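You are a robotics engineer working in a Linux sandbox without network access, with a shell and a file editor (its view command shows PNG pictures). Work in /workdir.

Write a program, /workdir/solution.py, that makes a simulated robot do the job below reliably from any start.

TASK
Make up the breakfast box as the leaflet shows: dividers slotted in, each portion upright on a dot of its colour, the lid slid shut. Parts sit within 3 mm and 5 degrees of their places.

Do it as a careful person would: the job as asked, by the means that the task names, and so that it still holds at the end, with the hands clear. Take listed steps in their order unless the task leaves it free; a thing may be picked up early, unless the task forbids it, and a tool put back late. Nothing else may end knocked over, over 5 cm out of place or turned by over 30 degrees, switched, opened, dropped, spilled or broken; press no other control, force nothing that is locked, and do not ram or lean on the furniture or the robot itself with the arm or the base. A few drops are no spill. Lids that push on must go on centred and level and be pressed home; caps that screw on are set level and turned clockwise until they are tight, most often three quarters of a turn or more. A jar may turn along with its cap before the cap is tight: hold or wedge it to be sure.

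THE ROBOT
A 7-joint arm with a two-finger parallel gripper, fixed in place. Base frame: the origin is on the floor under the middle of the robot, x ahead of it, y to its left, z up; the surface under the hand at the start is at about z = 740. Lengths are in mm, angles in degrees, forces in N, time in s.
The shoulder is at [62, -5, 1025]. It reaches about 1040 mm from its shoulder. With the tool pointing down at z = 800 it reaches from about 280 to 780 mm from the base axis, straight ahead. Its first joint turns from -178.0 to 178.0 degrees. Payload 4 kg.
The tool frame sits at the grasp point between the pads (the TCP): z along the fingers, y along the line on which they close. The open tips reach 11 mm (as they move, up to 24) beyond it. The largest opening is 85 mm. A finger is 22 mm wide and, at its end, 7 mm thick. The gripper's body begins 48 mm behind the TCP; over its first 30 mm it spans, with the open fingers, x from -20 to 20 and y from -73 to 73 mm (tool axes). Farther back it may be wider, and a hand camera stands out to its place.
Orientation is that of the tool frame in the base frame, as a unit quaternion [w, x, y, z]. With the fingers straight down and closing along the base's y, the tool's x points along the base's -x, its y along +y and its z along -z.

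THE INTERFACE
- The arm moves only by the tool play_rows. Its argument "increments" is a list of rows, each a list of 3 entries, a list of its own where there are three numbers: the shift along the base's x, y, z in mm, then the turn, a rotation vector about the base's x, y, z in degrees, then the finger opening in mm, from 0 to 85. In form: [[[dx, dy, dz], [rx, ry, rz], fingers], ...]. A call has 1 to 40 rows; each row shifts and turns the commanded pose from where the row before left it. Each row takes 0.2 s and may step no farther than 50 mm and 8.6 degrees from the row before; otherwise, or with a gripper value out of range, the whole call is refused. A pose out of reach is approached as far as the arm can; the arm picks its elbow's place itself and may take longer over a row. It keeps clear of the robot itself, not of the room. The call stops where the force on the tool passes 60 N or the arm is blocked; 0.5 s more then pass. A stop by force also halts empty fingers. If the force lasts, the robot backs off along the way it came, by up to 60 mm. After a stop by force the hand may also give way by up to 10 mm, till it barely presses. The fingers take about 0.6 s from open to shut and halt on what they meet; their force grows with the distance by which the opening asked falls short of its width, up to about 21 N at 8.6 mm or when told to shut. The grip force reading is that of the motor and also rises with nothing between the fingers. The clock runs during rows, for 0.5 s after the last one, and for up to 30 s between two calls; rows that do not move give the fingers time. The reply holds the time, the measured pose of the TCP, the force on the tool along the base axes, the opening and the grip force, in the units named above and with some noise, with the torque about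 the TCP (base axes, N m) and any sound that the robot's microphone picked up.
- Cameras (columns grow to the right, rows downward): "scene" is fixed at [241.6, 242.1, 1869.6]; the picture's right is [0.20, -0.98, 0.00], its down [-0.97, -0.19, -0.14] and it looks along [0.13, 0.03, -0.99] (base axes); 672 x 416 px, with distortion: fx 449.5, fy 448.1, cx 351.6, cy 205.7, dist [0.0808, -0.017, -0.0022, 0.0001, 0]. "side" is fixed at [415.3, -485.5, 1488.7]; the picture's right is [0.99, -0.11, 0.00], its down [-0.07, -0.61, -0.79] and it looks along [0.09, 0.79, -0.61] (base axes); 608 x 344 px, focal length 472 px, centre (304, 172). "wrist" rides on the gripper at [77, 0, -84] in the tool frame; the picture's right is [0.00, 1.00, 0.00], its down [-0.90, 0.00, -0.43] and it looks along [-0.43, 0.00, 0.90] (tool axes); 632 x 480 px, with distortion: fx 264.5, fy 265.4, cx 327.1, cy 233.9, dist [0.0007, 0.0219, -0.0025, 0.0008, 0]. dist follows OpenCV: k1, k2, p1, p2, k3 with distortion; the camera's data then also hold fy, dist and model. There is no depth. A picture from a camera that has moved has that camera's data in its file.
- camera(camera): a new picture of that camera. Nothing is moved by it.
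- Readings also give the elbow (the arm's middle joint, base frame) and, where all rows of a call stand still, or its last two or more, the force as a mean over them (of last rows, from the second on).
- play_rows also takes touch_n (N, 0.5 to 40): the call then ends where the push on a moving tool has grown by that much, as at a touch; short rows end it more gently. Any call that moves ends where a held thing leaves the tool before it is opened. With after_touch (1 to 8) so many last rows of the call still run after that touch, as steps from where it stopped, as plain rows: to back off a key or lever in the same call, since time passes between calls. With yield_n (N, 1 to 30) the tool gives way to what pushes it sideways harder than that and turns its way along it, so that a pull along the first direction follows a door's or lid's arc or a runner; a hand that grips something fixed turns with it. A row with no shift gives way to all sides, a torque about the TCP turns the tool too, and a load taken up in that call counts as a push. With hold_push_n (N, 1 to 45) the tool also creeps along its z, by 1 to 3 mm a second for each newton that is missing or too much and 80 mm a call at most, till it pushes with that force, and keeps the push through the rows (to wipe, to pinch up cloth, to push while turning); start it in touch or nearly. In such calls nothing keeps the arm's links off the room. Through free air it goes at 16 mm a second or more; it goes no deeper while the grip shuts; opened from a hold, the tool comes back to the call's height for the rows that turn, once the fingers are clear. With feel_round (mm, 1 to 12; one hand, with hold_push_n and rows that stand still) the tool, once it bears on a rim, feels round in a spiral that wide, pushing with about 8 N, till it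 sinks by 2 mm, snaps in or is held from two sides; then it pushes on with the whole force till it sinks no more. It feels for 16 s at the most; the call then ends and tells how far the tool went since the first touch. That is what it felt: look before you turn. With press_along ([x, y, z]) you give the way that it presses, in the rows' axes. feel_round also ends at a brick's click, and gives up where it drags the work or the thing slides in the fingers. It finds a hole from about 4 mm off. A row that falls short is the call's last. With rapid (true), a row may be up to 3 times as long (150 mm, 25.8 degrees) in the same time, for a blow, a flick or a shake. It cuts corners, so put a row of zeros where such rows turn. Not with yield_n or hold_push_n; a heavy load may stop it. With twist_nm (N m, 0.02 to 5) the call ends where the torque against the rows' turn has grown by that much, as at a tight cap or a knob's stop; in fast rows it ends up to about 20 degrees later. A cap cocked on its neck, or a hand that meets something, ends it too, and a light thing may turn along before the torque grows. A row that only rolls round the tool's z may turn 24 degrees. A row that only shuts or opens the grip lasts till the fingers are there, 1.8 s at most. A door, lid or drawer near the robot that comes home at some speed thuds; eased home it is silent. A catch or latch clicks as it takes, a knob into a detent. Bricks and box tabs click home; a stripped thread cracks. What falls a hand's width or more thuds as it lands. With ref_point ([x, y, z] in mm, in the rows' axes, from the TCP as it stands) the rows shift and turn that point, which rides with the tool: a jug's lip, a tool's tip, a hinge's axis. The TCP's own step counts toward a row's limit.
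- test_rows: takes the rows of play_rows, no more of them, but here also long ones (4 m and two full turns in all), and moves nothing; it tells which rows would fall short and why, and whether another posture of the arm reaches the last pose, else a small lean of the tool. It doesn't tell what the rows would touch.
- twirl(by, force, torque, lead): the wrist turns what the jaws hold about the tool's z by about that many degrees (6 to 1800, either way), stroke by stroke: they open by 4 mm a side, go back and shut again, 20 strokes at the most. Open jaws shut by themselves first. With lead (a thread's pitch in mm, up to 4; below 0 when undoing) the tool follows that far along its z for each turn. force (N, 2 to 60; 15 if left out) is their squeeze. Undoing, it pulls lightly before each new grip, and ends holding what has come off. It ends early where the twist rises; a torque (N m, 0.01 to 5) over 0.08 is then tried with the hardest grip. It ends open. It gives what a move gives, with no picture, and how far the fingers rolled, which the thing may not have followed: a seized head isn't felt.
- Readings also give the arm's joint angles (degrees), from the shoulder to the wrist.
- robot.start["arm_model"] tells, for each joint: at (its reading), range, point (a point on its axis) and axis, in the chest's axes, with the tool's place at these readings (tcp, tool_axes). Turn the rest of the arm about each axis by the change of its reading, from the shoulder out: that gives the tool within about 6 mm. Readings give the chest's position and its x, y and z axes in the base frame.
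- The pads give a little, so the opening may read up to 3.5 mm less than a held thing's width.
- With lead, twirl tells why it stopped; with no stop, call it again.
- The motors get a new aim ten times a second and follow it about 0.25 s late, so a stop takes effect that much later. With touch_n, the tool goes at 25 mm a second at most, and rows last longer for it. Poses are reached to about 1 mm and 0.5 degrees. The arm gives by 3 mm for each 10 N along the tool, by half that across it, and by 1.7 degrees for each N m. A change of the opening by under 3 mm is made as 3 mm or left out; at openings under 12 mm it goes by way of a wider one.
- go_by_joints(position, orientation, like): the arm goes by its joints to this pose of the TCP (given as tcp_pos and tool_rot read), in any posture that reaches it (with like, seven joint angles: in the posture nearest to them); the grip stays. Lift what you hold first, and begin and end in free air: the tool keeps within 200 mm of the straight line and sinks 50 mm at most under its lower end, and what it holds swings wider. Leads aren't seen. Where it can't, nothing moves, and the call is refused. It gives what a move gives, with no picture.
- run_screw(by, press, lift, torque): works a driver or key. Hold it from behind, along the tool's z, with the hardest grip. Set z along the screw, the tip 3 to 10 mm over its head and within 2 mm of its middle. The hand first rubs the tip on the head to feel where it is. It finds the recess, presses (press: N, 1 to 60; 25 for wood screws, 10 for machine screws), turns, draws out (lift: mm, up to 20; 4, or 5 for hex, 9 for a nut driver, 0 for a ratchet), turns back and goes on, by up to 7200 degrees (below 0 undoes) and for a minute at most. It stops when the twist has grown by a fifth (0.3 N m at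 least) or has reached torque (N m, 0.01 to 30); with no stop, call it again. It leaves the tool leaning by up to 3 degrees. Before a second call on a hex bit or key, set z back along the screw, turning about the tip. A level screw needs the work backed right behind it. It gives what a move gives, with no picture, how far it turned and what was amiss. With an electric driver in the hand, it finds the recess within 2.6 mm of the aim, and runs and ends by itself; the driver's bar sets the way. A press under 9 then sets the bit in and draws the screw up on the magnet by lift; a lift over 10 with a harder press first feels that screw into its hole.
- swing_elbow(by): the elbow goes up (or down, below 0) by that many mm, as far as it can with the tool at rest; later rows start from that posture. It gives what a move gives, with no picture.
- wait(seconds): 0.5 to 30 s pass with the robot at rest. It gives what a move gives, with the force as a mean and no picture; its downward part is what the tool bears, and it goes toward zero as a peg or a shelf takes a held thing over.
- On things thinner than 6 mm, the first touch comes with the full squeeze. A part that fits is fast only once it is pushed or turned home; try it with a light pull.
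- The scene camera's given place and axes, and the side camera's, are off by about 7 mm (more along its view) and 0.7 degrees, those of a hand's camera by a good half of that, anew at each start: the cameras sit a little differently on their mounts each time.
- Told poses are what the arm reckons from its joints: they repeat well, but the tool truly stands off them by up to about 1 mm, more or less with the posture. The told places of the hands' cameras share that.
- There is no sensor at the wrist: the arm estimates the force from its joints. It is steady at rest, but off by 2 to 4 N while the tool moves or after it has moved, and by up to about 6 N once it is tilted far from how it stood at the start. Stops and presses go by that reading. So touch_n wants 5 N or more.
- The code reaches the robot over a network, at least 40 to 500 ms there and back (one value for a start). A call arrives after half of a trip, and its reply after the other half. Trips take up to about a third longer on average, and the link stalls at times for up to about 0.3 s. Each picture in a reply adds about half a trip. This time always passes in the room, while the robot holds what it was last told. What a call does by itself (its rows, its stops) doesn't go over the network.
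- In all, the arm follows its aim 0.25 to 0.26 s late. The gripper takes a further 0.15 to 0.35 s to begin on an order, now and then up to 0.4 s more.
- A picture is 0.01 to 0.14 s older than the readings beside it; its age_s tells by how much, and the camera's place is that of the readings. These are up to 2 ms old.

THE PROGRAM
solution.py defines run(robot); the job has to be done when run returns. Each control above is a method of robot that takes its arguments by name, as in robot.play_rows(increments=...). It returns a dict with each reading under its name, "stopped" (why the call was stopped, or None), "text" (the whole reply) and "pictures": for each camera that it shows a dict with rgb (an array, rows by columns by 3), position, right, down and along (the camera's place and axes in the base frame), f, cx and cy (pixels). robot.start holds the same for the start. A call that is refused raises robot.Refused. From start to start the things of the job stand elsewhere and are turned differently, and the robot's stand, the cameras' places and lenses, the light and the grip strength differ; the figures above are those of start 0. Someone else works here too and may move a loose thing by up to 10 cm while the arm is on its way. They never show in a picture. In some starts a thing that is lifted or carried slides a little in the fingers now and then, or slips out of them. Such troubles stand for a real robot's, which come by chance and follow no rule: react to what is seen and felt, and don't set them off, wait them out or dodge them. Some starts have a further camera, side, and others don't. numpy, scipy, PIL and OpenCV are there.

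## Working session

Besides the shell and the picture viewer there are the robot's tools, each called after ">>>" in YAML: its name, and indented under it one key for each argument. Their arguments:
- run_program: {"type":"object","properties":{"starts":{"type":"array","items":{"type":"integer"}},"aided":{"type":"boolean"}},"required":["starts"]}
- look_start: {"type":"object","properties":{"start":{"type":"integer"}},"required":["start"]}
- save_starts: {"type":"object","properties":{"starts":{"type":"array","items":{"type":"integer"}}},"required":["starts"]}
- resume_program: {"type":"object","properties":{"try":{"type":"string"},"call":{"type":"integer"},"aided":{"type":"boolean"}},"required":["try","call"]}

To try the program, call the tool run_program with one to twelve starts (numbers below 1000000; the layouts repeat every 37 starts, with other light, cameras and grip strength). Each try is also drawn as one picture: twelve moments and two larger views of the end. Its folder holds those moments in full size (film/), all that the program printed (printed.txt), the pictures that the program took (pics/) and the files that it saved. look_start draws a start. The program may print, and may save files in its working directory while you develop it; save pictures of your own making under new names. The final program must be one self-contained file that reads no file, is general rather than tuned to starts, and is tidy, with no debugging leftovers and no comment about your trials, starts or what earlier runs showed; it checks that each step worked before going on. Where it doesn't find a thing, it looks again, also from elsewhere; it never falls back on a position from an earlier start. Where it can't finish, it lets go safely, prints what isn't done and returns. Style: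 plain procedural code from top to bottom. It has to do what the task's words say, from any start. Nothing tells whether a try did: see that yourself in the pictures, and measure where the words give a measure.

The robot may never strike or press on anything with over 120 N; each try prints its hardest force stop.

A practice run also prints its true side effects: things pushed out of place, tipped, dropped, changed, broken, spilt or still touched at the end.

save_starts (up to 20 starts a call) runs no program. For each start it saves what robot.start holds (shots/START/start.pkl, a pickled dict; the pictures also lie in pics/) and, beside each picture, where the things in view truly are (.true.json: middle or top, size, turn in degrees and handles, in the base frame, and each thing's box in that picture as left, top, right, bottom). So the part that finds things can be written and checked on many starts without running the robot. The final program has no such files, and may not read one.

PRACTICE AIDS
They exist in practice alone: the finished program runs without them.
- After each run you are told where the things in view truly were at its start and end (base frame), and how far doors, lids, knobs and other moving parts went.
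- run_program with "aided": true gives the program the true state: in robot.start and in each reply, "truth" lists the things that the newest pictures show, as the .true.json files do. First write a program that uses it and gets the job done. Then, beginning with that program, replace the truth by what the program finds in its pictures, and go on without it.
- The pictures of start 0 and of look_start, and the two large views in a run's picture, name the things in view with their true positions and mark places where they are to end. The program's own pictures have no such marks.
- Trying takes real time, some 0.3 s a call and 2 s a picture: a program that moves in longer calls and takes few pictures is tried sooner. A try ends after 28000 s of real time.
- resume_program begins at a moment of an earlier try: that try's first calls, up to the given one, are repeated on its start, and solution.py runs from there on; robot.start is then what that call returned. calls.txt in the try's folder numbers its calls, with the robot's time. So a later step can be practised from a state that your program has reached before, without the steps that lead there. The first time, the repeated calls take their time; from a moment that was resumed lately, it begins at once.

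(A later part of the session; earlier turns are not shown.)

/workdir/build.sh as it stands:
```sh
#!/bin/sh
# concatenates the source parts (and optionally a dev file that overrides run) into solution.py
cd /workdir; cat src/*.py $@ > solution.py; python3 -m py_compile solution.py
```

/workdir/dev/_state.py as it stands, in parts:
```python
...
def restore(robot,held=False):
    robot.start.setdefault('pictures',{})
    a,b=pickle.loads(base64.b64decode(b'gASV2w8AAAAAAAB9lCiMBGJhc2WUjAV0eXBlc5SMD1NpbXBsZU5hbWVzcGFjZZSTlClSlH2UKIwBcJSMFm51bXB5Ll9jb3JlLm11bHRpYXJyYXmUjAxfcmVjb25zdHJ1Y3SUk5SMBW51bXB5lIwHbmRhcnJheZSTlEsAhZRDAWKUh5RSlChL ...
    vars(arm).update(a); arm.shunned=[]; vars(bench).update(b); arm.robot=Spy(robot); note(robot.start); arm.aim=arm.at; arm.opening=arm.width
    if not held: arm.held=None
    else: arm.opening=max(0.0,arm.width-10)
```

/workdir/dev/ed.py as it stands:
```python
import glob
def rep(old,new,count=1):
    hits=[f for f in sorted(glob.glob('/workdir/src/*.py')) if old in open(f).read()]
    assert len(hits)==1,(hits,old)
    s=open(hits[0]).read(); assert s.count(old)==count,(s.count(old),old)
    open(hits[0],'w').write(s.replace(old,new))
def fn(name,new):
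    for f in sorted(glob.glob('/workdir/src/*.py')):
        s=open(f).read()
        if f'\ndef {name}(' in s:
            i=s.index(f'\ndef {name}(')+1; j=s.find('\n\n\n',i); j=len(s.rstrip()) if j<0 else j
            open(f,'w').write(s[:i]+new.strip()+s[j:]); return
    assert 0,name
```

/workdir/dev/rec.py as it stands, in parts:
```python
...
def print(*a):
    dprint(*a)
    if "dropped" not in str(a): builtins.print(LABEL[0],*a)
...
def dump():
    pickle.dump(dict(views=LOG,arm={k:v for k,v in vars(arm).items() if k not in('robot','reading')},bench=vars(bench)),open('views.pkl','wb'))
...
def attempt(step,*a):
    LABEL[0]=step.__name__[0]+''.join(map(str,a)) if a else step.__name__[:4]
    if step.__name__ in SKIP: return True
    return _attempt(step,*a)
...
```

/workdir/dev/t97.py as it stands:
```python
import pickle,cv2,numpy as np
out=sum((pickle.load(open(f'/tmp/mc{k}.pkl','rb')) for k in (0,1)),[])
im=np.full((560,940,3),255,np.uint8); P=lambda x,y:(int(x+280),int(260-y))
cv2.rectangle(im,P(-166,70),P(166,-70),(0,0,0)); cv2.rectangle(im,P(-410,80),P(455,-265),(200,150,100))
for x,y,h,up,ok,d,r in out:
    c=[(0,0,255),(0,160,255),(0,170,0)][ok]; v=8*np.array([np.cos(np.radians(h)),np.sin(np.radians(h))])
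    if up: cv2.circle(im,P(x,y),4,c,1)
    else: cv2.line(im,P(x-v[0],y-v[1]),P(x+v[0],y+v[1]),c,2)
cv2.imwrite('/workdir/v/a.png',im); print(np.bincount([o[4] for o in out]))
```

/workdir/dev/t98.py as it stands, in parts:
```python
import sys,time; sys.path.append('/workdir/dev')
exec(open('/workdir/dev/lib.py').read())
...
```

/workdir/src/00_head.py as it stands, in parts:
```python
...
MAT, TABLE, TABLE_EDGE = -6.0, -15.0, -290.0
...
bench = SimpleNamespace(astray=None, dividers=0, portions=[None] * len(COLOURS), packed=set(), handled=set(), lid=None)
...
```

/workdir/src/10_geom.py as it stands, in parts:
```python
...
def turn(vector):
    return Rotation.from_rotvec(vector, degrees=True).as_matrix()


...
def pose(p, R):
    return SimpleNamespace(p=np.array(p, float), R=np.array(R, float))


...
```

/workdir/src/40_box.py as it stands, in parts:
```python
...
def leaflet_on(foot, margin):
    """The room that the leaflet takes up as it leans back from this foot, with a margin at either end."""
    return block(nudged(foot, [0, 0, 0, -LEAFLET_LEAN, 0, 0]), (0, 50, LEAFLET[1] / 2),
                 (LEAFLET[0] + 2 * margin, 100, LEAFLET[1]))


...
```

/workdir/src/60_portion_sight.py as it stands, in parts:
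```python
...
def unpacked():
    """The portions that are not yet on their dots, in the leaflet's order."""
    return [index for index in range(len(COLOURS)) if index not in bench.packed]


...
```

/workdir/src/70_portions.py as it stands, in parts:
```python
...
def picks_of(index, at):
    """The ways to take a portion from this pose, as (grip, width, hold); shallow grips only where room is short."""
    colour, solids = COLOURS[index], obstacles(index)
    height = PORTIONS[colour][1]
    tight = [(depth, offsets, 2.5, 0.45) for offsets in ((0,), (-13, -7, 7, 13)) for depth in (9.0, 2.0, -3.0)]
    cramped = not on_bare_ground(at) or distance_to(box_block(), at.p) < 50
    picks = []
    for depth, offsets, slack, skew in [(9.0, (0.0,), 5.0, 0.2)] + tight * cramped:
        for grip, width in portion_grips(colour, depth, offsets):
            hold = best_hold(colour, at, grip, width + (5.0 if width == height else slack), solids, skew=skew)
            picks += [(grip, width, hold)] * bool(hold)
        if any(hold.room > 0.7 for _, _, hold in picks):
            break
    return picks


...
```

```bash
cd /workdir && cat > /tmp/e.py <<'EOF'
import sys; sys.path.append('/workdir/dev')
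from ed import *
rep('''+ tight * cramped:''','''+ (tight if cramped else []):''')
EOF
python3 /tmp/e.py; grep -n "\] \* (\|\] \* bool\|\] \* [a-z]" src/*.py; (OMP_NUM_THREADS=1 timeout 560 python3 dev/t98.py 0 062_start1019 062_start1020 & OMP_NUM_THREADS=1 timeout 560 python3 dev/t98.py 1 062_start1021 062_start1023; wait); python3 dev/t97.py; awk '$2>1230 && $2<1262' runs/062_start1027/calls.txt
```

```text
src/00_head.py:77:bench = SimpleNamespace(astray=None, dividers=0, portions=[None] * len(COLOURS), packed=set(), handled=set(), lid=None)
src/30_cam.py:61:            hit = eye + part[..., None] * (q - eye)
src/30_cam.py:155:    slope = gaussian_filter1d(sample(image, uv[:, None] + normals[:, None] * steps[:, None]),
src/30_cam.py:159:    merit = strength[:, 1:-1] * peak * (np.abs(steps[1:-1]) <= reach) * (1 - 0.5 * (steps[1:-1] / reach) ** 2)
src/45_hunt.py:18:            parts.append((points * half, normals * np.pi * half[0] * area / count))
src/45_hunt.py:24:        parts.append((points * half, np.tile(np.eye(3)[axis] * side * area / count, (count, 1))))
src/45_hunt.py:56:    return clue.evidence[spots] * (np.linalg.norm(points - clue.view.camera.p, axis=-1) < clue.depth[spots] + 2)
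src/45_hunt.py:110:            centres = centres[parents] + turns[parents].apply(jitter[:, :3] * (6 + shape.half / 8))
src/50_dividers.py:29:        found += [at] * bool(score > 0.35 and share > 0.5)
src/50_dividers.py:96:                grip = pose(tip - R[:, 2] * tip_reach(THICK), R)
src/50_dividers.py:101:                if (all(clearance(shifted(tool, rolled.R[:, 2] * back), width, solids, ground) > 2.5
src/50_dividers.py:207:        ahead = arm.held.pose.R[:, 0] * np.sign(arm.held.pose.R[0, 0])
src/50_dividers.py:237:        tools = [pose(place(slot, [along, 0, HIGH / 2]) - R[:, 2] * tip_reach(opening), R) for R in turns]
src/55_fallen.py:68:        tool = pose(tip - R[:, 2] * tip_reach(HIGH), R)
src/55_fallen.py:105:    rests = [nudged(rest, [0, 0, 0, 0, 0, 180 * (rest.R[2, 1] * at.R[2, 1] < 0)]) for rest in rim_rests(index)]
src/55_fallen.py:153:            tool = pose(tip - R[:, 2] * tip_reach(0.0), R)
src/60_portion_sight.py:74:        length = np.abs(offset[..., 0] * along[:, :1] + offset[..., 1] * along[:, 1:])
src/60_portion_sight.py:75:        width = np.abs(offset[..., 1] * along[:, :1] - offset[..., 0] * along[:, 1:])
src/60_portion_sight.py:98:    lean = angle_between(at.R[:, 2] * np.sign(at.R[2, 2]), Z)
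src/60_portion_sight.py:101:    at = stand(at.p, unit(at.R[:, 2] * axis))
src/60_portion_sight.py:129:        top = (at.p + at.R[:, 2] * np.sign(at.R[2, 2]) * height / 2) * [1, 1, 0] + Z * (TABLE + height + 3.5)
src/60_portion_sight.py:155:    poses = [None] * len(colours)
src/60_portion_sight.py:170:        if unit(view.camera.p - at.p) @ at.R[:, 2] * end > 0.45 and usable(view, face[inner]).all():
src/60_portion_sight.py:183:        arc = [PORTIONS[colour][0] * level(heading(eye) + angle) for angle in np.arange(-50, 50.1, 2.0)]
src/60_portion_sight.py:250:        scores = hunt_scores(clues, shape, centres, Rotation.from_matrix([R] * len(centres)), solids)
src/60_portion_sight.py:328:        away = at.R[:, 2] * np.sign(at.R[:, 2] @ (level(outward_yaw(at.p)) + 0.3 * X))
src/70_portions.py:14:        along = -R[2, 2] * abs(R[2, 2]) * (36.5 - height / 2)
src/70_portions.py:21:        grips.append((pose(R[:, 2] * (1.3 * depth - 6.7 - tip_reach(height)), R), height))
src/70_portions.py:35:            holds += [SimpleNamespace(tool=tool, opening=opening, room=room, merit=merit)] * (room > least)
src/70_portions.py:53:            picks += [(grip, width, hold)] * bool(hold)
src/70_portions.py:103:    plan = best_plan(index, picks, [dot_place(index)] * (index == unpacked()[0]))
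src/70_portions.py:120:    tools = [pose(point - R[:, 2] * tip_reach(opening) + Z * (np.abs(R[2, :2]) @ [8, opening / 2 + 9]), R)
src/80_lid.py:22:    middle = handle.p - R[:, 2] * (LID[2] + HANDLE[2]) / 2
src/80_lid.py:102:        grip = pose(Z * (LID[2] / 2 + 2.5 + 11 * abs(R[2, 0])) - R[:, 2] * tip_reach(width), R)
src/80_lid.py:130:        move(tool_for(eased), tool_for(shifted(eased, bench.box.R[:, 0] * lid_depth(seen))), step=4.0)
src/80_lid.py:248:        return chain(bench.box, pose(tip - R[:, 2] * tip_reach(0.0), R))
[ 9  0 79]
617 1232.9 s play_rows
618 1234.5 s play_rows
619 1236.4 s play_rows
620 1237.7 s wait
621 1238.1 s camera
622 1241.0 s play_rows
623 1242.0 s play_rows
624 1244.1 s play_rows
625 1248.9 s play_rows
626 1250.3 s wait
627 1250.6 s camera
628 1252.8 s play_rows
629 1254.2 s wait
630 1254.5 s camera
631 1256.4 s play_rows
632 1257.7 s wait
633 1258.1 s camera
634 1260.3 s play_rows
635 1261.6 s wait
```

```bash
cd /workdir && cat > dev/r1027.py <<'EOF'

def run(robot):
    restore(robot)
    bench.leaflet=leaflet_on(pose((100,172,TABLE),turn(Z*-1)),10.0)
    bench.portions[6]=None
    try:
        for index in unpacked():
            if not attempt(pack,index): return print('failed',index)
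        attempt(check_portions); attempt(shut_lid)
    finally: dump()
EOF
grep -n "def leaflet_on" -A40 src/*.py; ./build.sh dev/rec.py dev/_state.py dev/r1027.py
```

```text
src/40_box.py:82:def leaflet_on(foot, margin):
src/40_box.py-83-    """The room that the leaflet takes up as it leans back from this foot, with a margin at either end."""
src/40_box.py-84-    return block(nudged(foot, [0, 0, 0, -LEAFLET_LEAN, 0, 0]), (0, 50, LEAFLET[1] / 2),
src/40_box.py-85-                 (LEAFLET[0] + 2 * margin, 100, LEAFLET[1]))
src/40_box.py-86-
src/40_box.py-87-
src/40_box.py-88-def spot_leaflet(views):
src/40_box.py-89-    """Note where the leaflet stands, by the line at which the table's wood gives way to its pale paper."""
src/40_box.py-90-    points = grid((-340, 60), (440, 300), 4.0, TABLE)
src/40_box.py-91-    tints = [np.abs(shade(view.rgb * arm.gain)[..., 1:]).sum(axis=-1) for view in views]
src/40_box.py-92-    pale = mean_plan(views, [np.clip(1.6 - 4 * cv2.blur(tint, (3, 3)), 0, 1) for tint in tints], points)
src/40_box.py-93-    half = LEAFLET[0] / 2
src/40_box.py-94-    pattern = [(x, y, np.sign(y)) for x in np.linspace(10 - half, half - 10, 15) for y in (-12, -5, 5, 12)]
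src/40_box.py-95-    pattern += [(side * (half + more), 6, -np.sign(more)) for side in (1, -1) for more in (-21, -13, -5, 5, 13, 21)]
src/40_box.py-96-    foot, score = peak_pose(*best_matches([pale], [np.array(pattern)], points, np.arange(-24, 25)), points)
src/40_box.py-97-    debug("leaflet", foot.p, heading(foot.R[:, 0]), score)
src/40_box.py-98-    if score > 22:
src/40_box.py-99-        bench.leaflet = leaflet_on(foot, 10.0)
src/40_box.py-100-
src/40_box.py-101-
src/40_box.py-102-def find_box():
src/40_box.py-103-    """Find the box roughly and set up the bench frame on it; till it is seen, the leaflet may be right behind."""
src/40_box.py-104-    pictures, home = arm.robot.start["pictures"], arm.at
src/40_box.py-105-    for swing in (0.0, 45.0, -45.0, 90.0, -90.0, 0.0):
src/40_box.py-106-        if swing:
src/40_box.py-107-            spot = turn(Z * swing) @ home.p
src/40_box.py-108-            move(pose(spot, tool_down(heading(spot), 20.0)), step=20.0)
src/40_box.py-109-            pictures = {name: arm.robot.camera(camera=name)["pictures"][name] for name in pictures}
src/40_box.py-110-        found, score = max((spot_box(make_view(picture, name == "wrist"), (-500, -1000), (1100, 1000),
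src/40_box.py-111-                                     FLOOR_IN_BASE, range(0, 360, 3)) for name, picture in pictures.items()),
src/40_box.py-112-                           key=lambda match: match[1])
src/40_box.py-113-        if score > 4.5:
src/40_box.py-114-            use_frame(found)
src/40_box.py-115-            bench.box, bench.leaflet = ORIGIN, leaflet_on(pose((0, 95, TABLE), np.eye(3)), 100.0)
src/40_box.py-116-            return
src/40_box.py-117-    raise Trouble("the box was not found")
src/40_box.py-118-
src/40_box.py-119-
src/40_box.py-120-def fit_camera(views):
src/40_box.py-121-    """Measure the box and the hand camera's error together; returns the share of the dots' rims that fit."""
src/40_box.py-122-    spread = np.array([10, 10, 0.5, 2, 5, 5, 5, 0.5, 0.5, 0.5])
```

>>> resume_program:
  try: "062_start1027"
  call: 624

```text
start 1027: the program ran to its end; ended at 1869 s after 314 calls; force stops 0; side effects: none; picture: runs/063_start1027/film.png
truly, at the start (base frame, mm): long divider middle [300.0, 455.0, 770.0], turned -45.0 degrees; short divider middle [69.0, 723.0, 770.0], turned 45.0 degrees; short divider middle [98.0, 694.0, 770.0], turned 45.0 degrees; short divider middle [128.0, 664.0, 770.0], turned 45.0 degrees; short divider middle [158.0, 634.0, 770.0], turned 45.0 degrees; strawberry jam jar middle [516.0, 69.0, 772.0], turned -63.0 degrees; marmalade jar middle [573.0, 252.0, 772.0], turned -59.0 degrees; plum jam jar middle [457.0, 140.0, 772.0], turned -11.0 degrees; nut spread jar middle [412.0, 206.0, 772.0], turned 30.0 degrees; biscuit roll middle [583.0, 45.0, 763.0], turned 25.0 degrees; green tea tin middle [679.0, 141.0, 759.0], turned 46.0 degrees; ground coffee tin middle [671.0, 329.0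, 771.0], turned -21.0 degrees; creamer tub middle [584.0, 407.0, 769.0], turned -137.0 degrees; creamer tub middle [640.0, 265.0, 769.0], turned -47.0 degrees; sugar drum middle [514.0, 275.0, 769.0], turned 121.0 degrees; sliding lid middle [233.0, 389.0, 760.0], turned -45.0 degrees
truly, at the end (base frame, mm): long divider middle [370.0, 526.0, 772.0], turned -45.0 degrees; short divider middle [437.0, 458.0, 772.0], turned 45.0 degrees; short divider middle [393.0, 503.0, 772.0], turned 45.0 degrees; short divider middle [347.0, 549.0, 772.0], turned 45.0 degrees; short divider middle [302.0, 594.0, 772.0], turned 45.0 degrees; strawberry jam jar middle [302.0, 640.0, 778.0], turned -176.0 degrees; marmalade jar middle [347.0, 594.0, 778.0], turned -14.0 degrees; plum jam jar middle [392.0, 549.0, 778.0], turned 124.0 degrees; nut spread jar middle [437.0, 502.0, 778.0], turned -135.0 degrees; biscuit roll middle [482.0, 458.0, 778.0], turned 130.0 degrees; green tea tin middle [257.0, 595.0, 777.0], turned 79.0 degrees; ground coffee tin middle [301.0, 549.0, 777.0], turned -34.0 degrees; creamer tub middle [391.0, 458.0, 775.0], turned 88.0 degrees; creamer tub middle [346.0, 504.0, 775.0], turned 177.0 degrees; sugar drum middle [437.0, 413.0, 775.0], turned -104.0 degrees; sliding lid middle [373.0, 523.0, 818.0], turned -45.0 degrees
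```

```bash
cd /workdir && cat runs/063_start1027/debug.txt | head -30; python3 final.py; cat src/30_cam.py src/40_box.py | grep -v "debug"
```

```text
p6 top [1.] -2.71
p6 top [] -3.02
p6 hover 0.52 0.57 [-1.   0.1 -0. ] room 5.66 tilt 50.0
p6 held black  0.58 [-2.  -0.   2.1] [ 0.  -0.1 -0. ] true-seen None
p6 set [ 0.2 -0.7  0.1] [ 0.3 -0.8  5.3]
p6 top [1. 1. 1.] 0.0
p8 top [1. 1. 1.] 0.0
p8 held white  0.45 [ 0.1 -0.  -0.1] [ 0. -0.  0.] true-seen None
p9 check 0.68 0.72 [0.1 0.  0. ] 0.38
chec check 0.47 0.98 [-0.   0.6 -0. ] 1.08
chec check 0.59 0.79 [-0.5 -1.  -0. ] 0.34
chec check 0.68 0.69 [-1.3 -0.9 -0. ] 1.15
chec check 0.59 0.68 [-0.1 -0.7 -0. ] 0.82
chec check 0.56 0.76 [ 0.7 -1.4 -0. ] 0.91
chec check 0.8 0.87 [ 0.  -0.1 -0. ] 0.36
chec check 0.71 0.48 [ 0.  -0.4 -0. ] 0.32
shut handle 1.46 0.75
shut lid 0.84 [  -0.5 -192.8   -3.3] [-0.  0.  0.]
shut grip [-1.  0.  0.] 8.0
shut grip [-1.  0.  0.] 8.0
shut hover 0.85 [-0.  -0.2 -0. ]
shut box 0.77 [-0.2 -0.4  0.4] 0.28
shut in 0.68 [-0.2 -1.8 -3.5]
shut gap 0.83 [132.7   0.1  66. ]
shut gap 0.77 [ 3.3  0.1 66.3]
undefined set()
lines 2554 long []
# ----------------------------------------------------------------- cameras

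def told_pose(picture):
    axes = np.array([picture["right"], picture["down"], picture["along"]]).T
    return pose(picture["position"], Rotation.from_matrix(axes).as_matrix())


def note_mount(picture):
    """Average the told place of the hand camera on the tool."""
    arm.mounts.append(chain(inverse(arm.at), chain(arm.base, told_pose(picture))))
    arm.mount = pose(np.mean([m.p for m in arm.mounts], axis=0),
                     Rotation.from_matrix([m.R for m in arm.mounts]).mean().as_matrix())


def make_view(picture, on_hand):
    rgb = np.asarray(picture["rgb"], np.float32)[..., :3]
    view = SimpleNamespace(
        rgb=rgb, maps=None, told=told_pose(picture), on_hand=on_hand, width=arm.width,
        focal=np.array([picture["f"], picture.get("fy", picture["f"])]),
        centre=np.array([picture["cx"], picture["cy"]]),
        dist=np.array(picture.get("dist", np.zeros(5)), float))
    return aimed(view, arm.camera_error)


def aimed(view, camera_error):
    """The view with its camera and tool poses in the present frame."""
    told = chain(arm.base, view.told)
    view.camera = nudged(told, camera_error) if view.on_hand else told
    view.tool = chain(told, inverse(arm.mount)) if view.on_hand else None
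    return view


def look():
    settle()
    picture = arm.robot.camera(camera="wrist")["pictures"]["wrist"]
    note_mount(picture)
    return make_view(picture, True)


def project(view, points):
    q = local(view.camera, points)
    depth = np.maximum(q[..., 2], 1e-3)
    x, y = np.clip(q[..., 0] / depth, -1.7, 1.7), np.clip(q[..., 1] / depth, -1.7, 1.7)
    k1, k2, p1, p2, k3 = view.dist
    r = np.minimum(x * x + y * y, 3.0)
    radial = 1 + r * (k1 + r * (k2 + r * k3))
    return view.centre + view.focal * np.stack(
        [x * radial + 2 * p1 * x * y + p2 * (r + 2 * x * x),
         y * radial + 2 * p2 * x * y + p1 * (r + 2 * y * y)], axis=-1)


def in_sight(view, points):
    """Which points lie in the picture and not behind the gripper."""
    uv = project(view, points)
    seen = np.all((uv > 3) & (uv < np.array(view.rgb.shape[1::-1]) - 4), axis=-1)
    if view.on_hand:
        eye = local(view.tool, view.camera.p)
        q = local(view.tool, points)
        for side in np.linspace(-13.0, 13.0, 5):
            part = (eye[0] - side) / np.maximum(eye[0] - q[..., 0], 1e-3)
            hit = eye + part[..., None] * (q - eye)
            finger = (hit[..., 2] < tip_reach(view.width) + 3) & (np.abs(hit[..., 1]) > view.width / 2 - 2)
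            seen &= ~((part < 1) & (finger | (hit[..., 2] < -35)))
    return seen


def first_hit(solids, eye, points, margin):
    """The part of the way from the eye to each point at which it first meets one of these solids, taken as blocks."""
    part = np.full(np.shape(points)[:-1], np.inf)
    for solid in solids:
        start = local(solid.pose, eye)
        span = local(solid.pose, points) - start + 1e-6
        near, far = (-solid.half - margin - start) / span, (solid.half + margin - start) / span
        enter, leave = np.minimum(near, far).max(axis=-1), np.maximum(near, far).min(axis=-1)
        part = np.where((enter <= leave) & (leave >= 0), np.minimum(part, enter), part)
    return part


def seen_past(solids, margin=1.0):
    """A test like in_sight that also leaves out what these solids hide."""
    return lambda view, points: in_sight(view, points) & (first_hit(solids, view.camera.p, points, margin) > 1)


def sample(image, uv):
    where = [uv[..., 1], uv[..., 0]]
    if image.ndim == 2:
        return map_coordinates(image, where, order=1, mode="nearest")
    return np.stack([sample(image[..., c], uv) for c in range(image.shape[2])], axis=-1)


def grid(low, high, cell, height):
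    xs, ys = (np.arange(a, b, cell) for a, b in zip(low, high))
    return np.stack([*np.meshgrid(xs, ys), np.full((len(ys), len(xs)), float(height))], axis=-1)


def plan_view(view, image, points):
    """The image as seen from above on a grid of points, and which of them are in sight."""
    uv = project(view, points).astype(np.float32)
    return cv2.remap(image, uv, None, cv2.INTER_LINEAR), in_sight(view, points)


def shade(rgb):
    """Colours as lightness, redness and yellowness, on a logarithmic scale."""
    r, g, b = np.moveaxis(np.log(np.asarray(rgb, np.float32) + 6), -1, 0)
    return np.stack([(r + g + b) / 3, r - g, (r + g) / 2 - b], axis=-1)


def unshade(tones):
    light, red, yellow = np.moveaxis(tones, -1, 0)
    logs = [light + red / 2 + yellow / 3, light - red / 2 + yellow / 3, light - 2 * yellow / 3]
    return np.exp(np.stack(logs, axis=-1)) - 6


def colour_maps(view):
    """For each kind of surface, how likely it is at each pixel; bright tones clip as they do in the picture."""
    if view.maps is None:
        spread = np.float32([0.2, 0.04, 0.06])
        tone = shade(cv2.GaussianBlur(view.rgb, (0, 0), 0.8) * arm.gain)
        middle = np.median(tone[:260, :, 0])
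        pixels = (tone / spread).reshape(-1, 3)
        likes = {}
        for name, ends in TONES.items():
            tones = np.vstack([np.linspace(pale, deep, 12) + X * (middle + more)
                               for pale, deep in zip(ends[::2], ends[1::2]) for more in (-0.22, 0.0)])
            tones = shade(np.clip(unshade(tones), 0, 255 * arm.gain)) / spread
            gaps = np.min(np.sum(tones ** 2, axis=1)[:, None] - 2 * tones @ pixels.T, axis=0)
            gaps += np.sum(pixels ** 2, axis=1)
            likes[name] = ((1 + np.maximum(gaps, 0) / 4) ** -3).reshape(tone.shape[:2])
        total = sum(likes.values()) + 0.002
        view.maps = {name: like / total for name, like in likes.items()}
    return view.maps


def maps_of(views, surface):
    return [colour_maps(view)[surface] for view in views]


def mean_plan(views, images, points):
    """The mean of the plan views of these images, one for each view, over the views that see each point."""
    plans = [plan_view(view, image, points) for view, image in zip(views, images)]
    return sum(image * seen for image, seen in plans) / np.maximum(sum(seen for _, seen in plans), 1)


def find_edges(view, image, outline, reach, least):
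    """For each point of an outline the strongest edge within reach pixels across it.

    In a one-channel image only steps down toward the outside count. Returns the
    edges' pixels, the outline's normals and which points have an edge.
    """
    points, tangents, outward = outline
    uv = project(view, points)
    normals = unit(project(view, points + 0.5 * tangents) - uv)[:, ::-1] * [1, -1]
    normals *= np.where(np.sum(normals * (project(view, points + 0.5 * outward) - uv), axis=1) < 0, -1, 1)[:, None]
    steps = np.arange(-reach - 2, reach + 2.01, 0.5)
    slope = gaussian_filter1d(sample(image, uv[:, None] + normals[:, None] * steps[:, None]),
                              1.5, axis=1, order=1, mode="nearest") * 2
    strength = np.linalg.norm(slope, axis=2) if image.ndim == 3 else -slope
    peak = (strength[:, 1:-1] >= strength[:, :-2]) & (strength[:, 1:-1] > strength[:, 2:])
    merit = strength[:, 1:-1] * peak * (np.abs(steps[1:-1]) <= reach) * (1 - 0.5 * (steps[1:-1] / reach) ** 2)
    best, rows = merit.argmax(axis=1) + 1, np.arange(len(uv))
    before, top, after = (strength[rows, best + k] for k in (-1, 0, 1))
    offset = steps[best] + 0.25 * np.clip((after - before) / np.maximum(2 * top - before - after, 1e-9), -1, 1)
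    found = (merit.max(axis=1) > 0) & (top > least)
    return uv + normals * offset[:, None], normals, found


def sights_of(views, outline, usable=in_sight, channels=slice(3)):
    """What fit_outline needs of each view; outline(x, eye) gives points, tangents and outward directions."""
    return [(view, view.rgb[..., channels], outline, usable) for view in views]


def fit_outline(sights, spread, reaches, least=2.5):
    """Fit the numbers x of the sights' outlines to the edges in their pictures.

    spread tells how far each number is likely to lie from 0. Returns x and the share
    of the usable outline that has an edge right on it.
    """
    spread = np.asarray(spread, float)
    x = np.zeros(len(spread))
    for reach in reaches:
        edges, expected = [], 0
        for view, image, outline, usable in sights:
            shape = outline(x, view.camera.p)
            seen = usable(view, shape[0]) & shape[2].any(axis=1)
            uv, normals, found = find_edges(view, image, shape, reach, least)
            edges.append((view, outline, uv, normals, found & seen))
            expected += seen.sum()

        def misses(x):
            return np.concatenate([np.sum((project(view, outline(x, view.camera.p)[0]) - uv) * normals, axis=1)[ok]
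                                   for view, outline, uv, normals, ok in edges])

        def residuals(x):
            gaps, scale = misses(x), max(0.5, reach / 4)
            return np.r_[np.sign(gaps) * scale * np.sqrt(np.log1p((gaps / scale) ** 2)), x / spread]

        x = least_squares(residuals, x, x_scale=spread, max_nfev=12).x
    return x, np.sum(np.abs(misses(x)) < 1.0) / (expected + 8)


def line_outline(a, b, outward, spacing):
    a, b = np.array(a, float), np.array(b, float)
    count = max(2, round(np.linalg.norm(b - a) / spacing))
    points = a + (np.arange(count)[:, None] + 0.5) / count * (b - a)
    return points, np.tile(unit(b - a), (count, 1)), np.tile(outward, (count, 1))


def ring_outline(centre, radius, count):
    angles = np.linspace(0, 2 * np.pi, count, endpoint=False)
    outward = np.stack([np.cos(angles), np.sin(angles), np.zeros(count)], axis=1)
    return centre + radius * outward, np.cross(Z, outward), outward


def block_outline(frame, size, eye, spacing):
    """The edges of a block; only those that bound its shape as seen from the eye point outward."""
    eye, half, axes = local(frame, eye), np.asarray(size) / 2, np.eye(3)
    edges = []
    for (i, j, k), a, b in itertools.product(((0, 1, 2), (1, 2, 0), (2, 0, 1)), (1, -1), (1, -1)):
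        outward = a * axes[j] + b * axes[k]
        bounds = (a * eye[j] > half[j]) != (b * eye[k] > half[k])
        edges.append(line_outline((outward - axes[i]) * half, (outward + axes[i]) * half, outward * bounds,
                                  min(spacing, half[i] / 2)))
    return moved_outline(frame, joined(edges))


def joined(outlines):
    return tuple(np.concatenate(parts) for parts in zip(*outlines))


def moved_outline(frame, outline):
    points, tangents, outward = outline
    return place(frame, points), tangents @ frame.R.T, outward @ frame.R.T


def best_matches(maps, patterns, points, yaws):
    """For each cell of a grid the best score and yaw of a pattern laid over the maps.

    Each map has its pattern, an array of (x, y, weight).
    """
    cell = points[0, 1, 0] - points[0, 0, 0]
    height, width = points.shape[:2]
    best = np.full((height, width), -np.inf, np.float32)
    best_yaw = np.zeros_like(best)
    pad = math.ceil(max(np.hypot(p[:, 0], p[:, 1]).max() for p in patterns) / cell) + 1
    maps = [np.pad(m.astype(np.float32), pad) for m in maps]
    for yaw in yaws:
        score = np.zeros_like(best)
        for image, pattern in zip(maps, patterns):
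            spots = np.round(pattern[:, :2] @ turn(Z * yaw)[:2, :2].T / cell).astype(int) + pad
            for (col, row), weight in zip(spots, pattern[:, 2].astype(np.float32)):
                score += weight * image[row:row + height, col:col + width]
        best_yaw[score > best] = yaw
        best = np.maximum(best, score)
    return best, best_yaw


def peak_pose(scores, yaws, points):
    spot = np.unravel_index(scores.argmax(), scores.shape)
    return pose(points[spot], turn(Z * float(yaws[spot]))), float(scores[spot])


def peaks(scores, points, count, apart, least):
    """The grid indices of the highest scores that lie this far apart."""
    scores = scores.copy()
    for _ in range(count):
        spot = np.unravel_index(scores.argmax(), scores.shape)
        if scores[spot] < least:
            return
        yield spot
        scores[np.linalg.norm(points - points[spot], axis=-1) < apart] = -np.inf


def viewpoint(target, distance, yaw, tilt):
    """The tool pose from which the hand camera sees the target a little above its picture's middle."""
    R = tool_down(yaw, tilt)
    gaze = arm.mount.R @ turn(X * 12.0) @ Z
    return pose(target - R @ (distance * gaze + arm.mount.p), R)


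def look_at(target, distance, yaw=90.0, tilt=15.0):
    """Look at a target from the view nearest to the one asked for that the arm can take."""
    changes = itertools.product(range(-180, 180, 10), range(-20, 55, 5), range(0, 121, 20))
    for more, lean, farther in sorted(changes, key=lambda c: abs(c[0]) + 2 * abs(c[1] - tilt) + c[2] / 2):
        tool = viewpoint(np.asarray(target, float), distance + farther, yaw + more, lean)
        if (tool.p[2] > 100 and reach_margin(tool, 20.0, 127.0) > 2 and clearance(tool, 85.0, []) > 15
                and not shunned(tool)):
            travel(tool)
            return look()
    raise Trouble("there is no place to look from")


# ----------------------------------------------------------------- the box

def divider_size(index):
    return np.array([SHORT if index else LONG, THICK, HIGH])


def plate(at, index):
    return block(at, np.zeros(3), divider_size(index))


def divider_slot(index):
    """Where the long divider (0) and the short ones (1 to 4) belong."""
    if index == 0:
        return chain(bench.box, pose(Z * HIGH / 2, np.eye(3)))
    return chain(bench.box, pose([(index - 2.5) * PITCH, 0, HIGH / 2], turn(Z * 90)))


def dot_place(index):
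    return chain(bench.box, pose(DOTS[index] + Z * PORTIONS[COLOURS[index]][1] / 2, np.eye(3)))


def box_block():
    return block(bench.box, Z * RIM / 2, (*2 * (INNER + WALL), RIM))


def box_walls():
    (length, width), middle = INNER + WALL / 2, RIM / 2
    return [block(bench.box, (0, width, middle), (2 * length + WALL, WALL, RIM)),
            block(bench.box, (0, -width, middle), (2 * length + WALL, WALL, RIM)),
            block(bench.box, (-length, 0, middle), (WALL, 2 * width, RIM)),
            block(bench.box, (length, 0, SILL / 2), (WALL, 2 * width, SILL))]


def box_floor():
    return block(bench.box, Z * MAT / 2, (*2 * (INNER + WALL), -MAT))


def dot_solids(colours):
    return [block(bench.box, dot, (2 * DOT_RADIUS, 2 * DOT_RADIUS, 0.0))
            for dot, colour in zip(DOTS, COLOURS) if colour in colours]


def box_solids():
    """The box's walls and what has been put into it."""
    dividers = [plate(divider_slot(index), index) for index in range(bench.dividers)]
    portions = [can(dot_place(index), *PORTIONS[COLOURS[index]]) for index in bench.packed]
    return box_walls() + dividers + portions


@functools.lru_cache(maxsize=None)
def dots_outline():
    return joined([ring_outline(dot, DOT_RADIUS, 24) for dot in DOTS])


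def rim_outline(eye):
    """The edges of the box's rim; an outer edge counts only where the wall's outer face is out of view."""
    edges = []
    for side, (more, out) in itertools.product((1, -1), ((0.0, -1), (WALL, 1))):
        (x, y), end = INNER + more, SILL if side > 0 else RIM
        along, across = side * out * ((out < 0) | (side * eye[:2] < (x, y)))
        edges.append(line_outline((2 - x, side * y, RIM), (x - 8, side * y, RIM), Y * across, 4.0))
        edges.append(line_outline((side * x, 6 - y, end), (side * x, y - 6, end), X * along, 3.0))
    return joined(edges)


def spot_box(view, low, high, height, yaws):
    """The box's rough pose from its pattern of dots, and about how many dots bear it out."""
    points = grid(low, high, 4.0, height)
    image, seen = plan_view(view, cv2.blur(view.rgb, (2, 2)), points)
    image = np.clip(image, 0, 255).astype(np.uint8)
    contrast = shade(cv2.blur(image, (3, 3))) - shade(cv2.medianBlur(image, 19))
    maps = [np.exp(-0.5 * np.sum(((contrast - DOT_SHADES[c]) / [0.2, 0.11, 0.15]) ** 2, axis=-1)) for c in COLOURS]
    maps = [cv2.dilate(cv2.blur(m * seen, (3, 3)), np.ones((3, 3))) for m in maps]
    patterns = [np.array([[x, y, 1.0]]) for x, y, _ in DOTS]
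    return peak_pose(*best_matches(maps, patterns, points, yaws), points)


def outward_yaw(point):
    return heading(point - shoulder())


def leaflet_on(foot, margin):
    """The room that the leaflet takes up as it leans back from this foot, with a margin at either end."""
    return block(nudged(foot, [0, 0, 0, -LEAFLET_LEAN, 0, 0]), (0, 50, LEAFLET[1] / 2),
                 (LEAFLET[0] + 2 * margin, 100, LEAFLET[1]))


def spot_leaflet(views):
    """Note where the leaflet stands, by the line at which the table's wood gives way to its pale paper."""
    points = grid((-340, 60), (440, 300), 4.0, TABLE)
    tints = [np.abs(shade(view.rgb * arm.gain)[..., 1:]).sum(axis=-1) for view in views]
    pale = mean_plan(views, [np.clip(1.6 - 4 * cv2.blur(tint, (3, 3)), 0, 1) for tint in tints], points)
    half = LEAFLET[0] / 2
    pattern = [(x, y, np.sign(y)) for x in np.linspace(10 - half, half - 10, 15) for y in (-12, -5, 5, 12)]
    pattern += [(side * (half + more), 6, -np.sign(more)) for side in (1, -1) for more in (-21, -13, -5, 5, 13, 21)]
    foot, score = peak_pose(*best_matches([pale], [np.array(pattern)], points, np.arange(-24, 25)), points)
    if score > 22:
        bench.leaflet = leaflet_on(foot, 10.0)


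def find_box():
    """Find the box roughly and set up the bench frame on it; till it is seen, the leaflet may be right behind."""
    pictures, home = arm.robot.start["pictures"], arm.at
    for swing in (0.0, 45.0, -45.0, 90.0, -90.0, 0.0):
        if swing:
            spot = turn(Z * swing) @ home.p
            move(pose(spot, tool_down(heading(spot), 20.0)), step=20.0)
            pictures = {name: arm.robot.camera(camera=name)["pictures"][name] for name in pictures}
        found, score = max((spot_box(make_view(picture, name == "wrist"), (-500, -1000), (1100, 1000),
                                     FLOOR_IN_BASE, range(0, 360, 3)) for name, picture in pictures.items()),
                           key=lambda match: match[1])
        if score > 4.5:
            use_frame(found)
            bench.box, bench.leaflet = ORIGIN, leaflet_on(pose((0, 95, TABLE), np.eye(3)), 100.0)
            return
    raise Trouble("the box was not found")


def fit_camera(views):
    """Measure the box and the hand camera's error together; returns the share of the dots' rims that fit."""
    spread = np.array([10, 10, 0.5, 2, 5, 5, 5, 0.5, 0.5, 0.5])

    def as_seen(x, view):
        error = chain(view.camera, inverse(nudged(view.camera, x[4:])))
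        return chain(error, on_ground(bench.box, x))

    def dots_in(view):
        return sights_of([view], lambda x, eye: moved_outline(as_seen(x, view), dots_outline()),
                         seen_past(box_walls(), 4.0))[0]

    def accept(x):
        bench.box = on_ground(bench.box, x)
        arm.camera_error = arm.camera_error + x[4:]
        for view in views:
            aimed(view, arm.camera_error)

    yaws = heading(bench.box.R[:, 0]) + np.arange(-4, 4.1)
    spots = [(view, *spot_box(view, bench.box.p[:2] - (230, 140), bench.box.p[:2] + (230, 140), 0.0, yaws))
             for view in views]

    def misses(x):
        gaps = [(project(view, place(as_seen(x, view), DOTS)) - project(view, place(spot, DOTS))).ravel() / 8
                for view, spot, score in spots if score > 4]
        return np.concatenate([*gaps, x / spread])

    accept(least_squares(misses, np.zeros(10), x_scale=spread, loss="soft_l1").x)
    for reaches in ((10, 7, 4), (3, 2, 2)):
        x, share = fit_outline([dots_in(view) for view in views], spread, reaches, 3.0)
        accept(x)
    return share


def balance_colours(views):
    """Take out the camera's colour cast: the dark dots never clip, and together they are nearly grey."""
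    rings = [ring_outline(dot, 10.0, 12)[0] for dot, colour in zip(DOTS, COLOURS)
             if colour in ("purple", "brown", "green", "black")]
    dark = np.mean([np.log(np.median(np.vstack([sample(view.rgb, project(view, ring)) for view in views]), axis=0))
                    for ring in rings], axis=0)
    arm.gain = np.float32(np.exp(dark.mean() - dark + [0.02, -0.005, -0.015]))


def calibrate():
    """Look at the dots from all round, and put the bench frame on the box as measured."""
    ahead = outward_yaw(np.zeros(3))
    for _ in range(3):
        views = [look_at(bench.box.p, 330.0, ahead, 20.0)]
        bench.box, _ = spot_box(views[0], (-320, -240), (320, 240), 0.0, np.arange(-30, 30.1, 1.5))
        for along, distance, yaw, tilt in ((-60, 260, 110, 15), (0, 240, 50, 0), (0, 220, 0, 20),
                                           (0, 240, -50, 25), (60, 260, -110, 5)):
            views.append(look_at(place(bench.box, X * along), distance, ahead + yaw, tilt))
        if fit_camera(views) > 0.7:
            use_frame(bench.box)
            bench.box = ORIGIN
            balance_colours([aimed(view, arm.camera_error) for view in views])
            spot_leaflet(views)
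            return
    raise Trouble("the box's dots were not seen well")


def on_ground(at, x):
    return nudged(at, [*x[:3], 0, 0, x[3]])


def fit_box(views, at):
    """The box's pose fitted to its rim and to the dots that can be seen, and the share of them that fit."""
    bench.box = at

    def sights_in(view):
        hiding = held_solids(view.tool) + lid_solids()
        edges = rim_outline(local(at, view.camera.p))
        return (sights_of([view], lambda x, eye: moved_outline(on_ground(at, x), edges), seen_past(hiding), 0)
                + sights_of([view], lambda x, eye: moved_outline(on_ground(at, x), dots_outline()),
                            seen_past(hiding + box_solids(), 3.0)))

    x, share = fit_outline([sight for view in views for sight in sights_in(view)],
                           [2, 2, 0.4 * len(views), 0.7], (12, 7, 3, 2), 3.0)
    return on_ground(at, x), share


def spot_rim(view, near):
    """The box's rough pose from its rim alone, which shows as a light band."""
    points = grid(near.p[:2] - (320, 220), near.p[:2] + (320, 220), 2.0, RIM)
    light, seen = plan_view(view, np.log(view.rgb[..., 0] + 6), points)
    band = np.clip(cv2.blur(light, (3, 3)) - cv2.blur(light, (7, 7)), -0.08, 0.08) * seen
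    x, y = INNER + WALL / 2
    pattern = np.array([(along, side, 1.0) for along in np.linspace(-x, x, 28) for side in (y, -y)]
                       + [(-x, across, 1.5) for across in np.linspace(-y, y, 12)])
    found, _ = peak_pose(*best_matches([band], [pattern], points, heading(near.R[:, 0]) + np.arange(-35, 35.1)), points)
    return shifted(found, Z * (near.p[2] - RIM))


def track_box(view=None):
    """Measure the box, which stands loose, in this view; without one, or if it is not there, look for it."""
    known = bench.box
    if view:
        bench.box, share = fit_box([view], known)
        if share > 0.6:
            return
    for distance, yaw, tilt in ((290.0, 0, 20), (380.0, 40, 25), (380.0, -40, 10)):
        view = look_at(known.p + Z * 30, distance, outward_yaw(known.p) + yaw, tilt)
        for start in (known, spot_rim(view, known)):
            bench.box, share = fit_box([view], start)
            if share > 0.6:
                return
    bench.box = known
    raise Trouble("the box was lost from sight")
```

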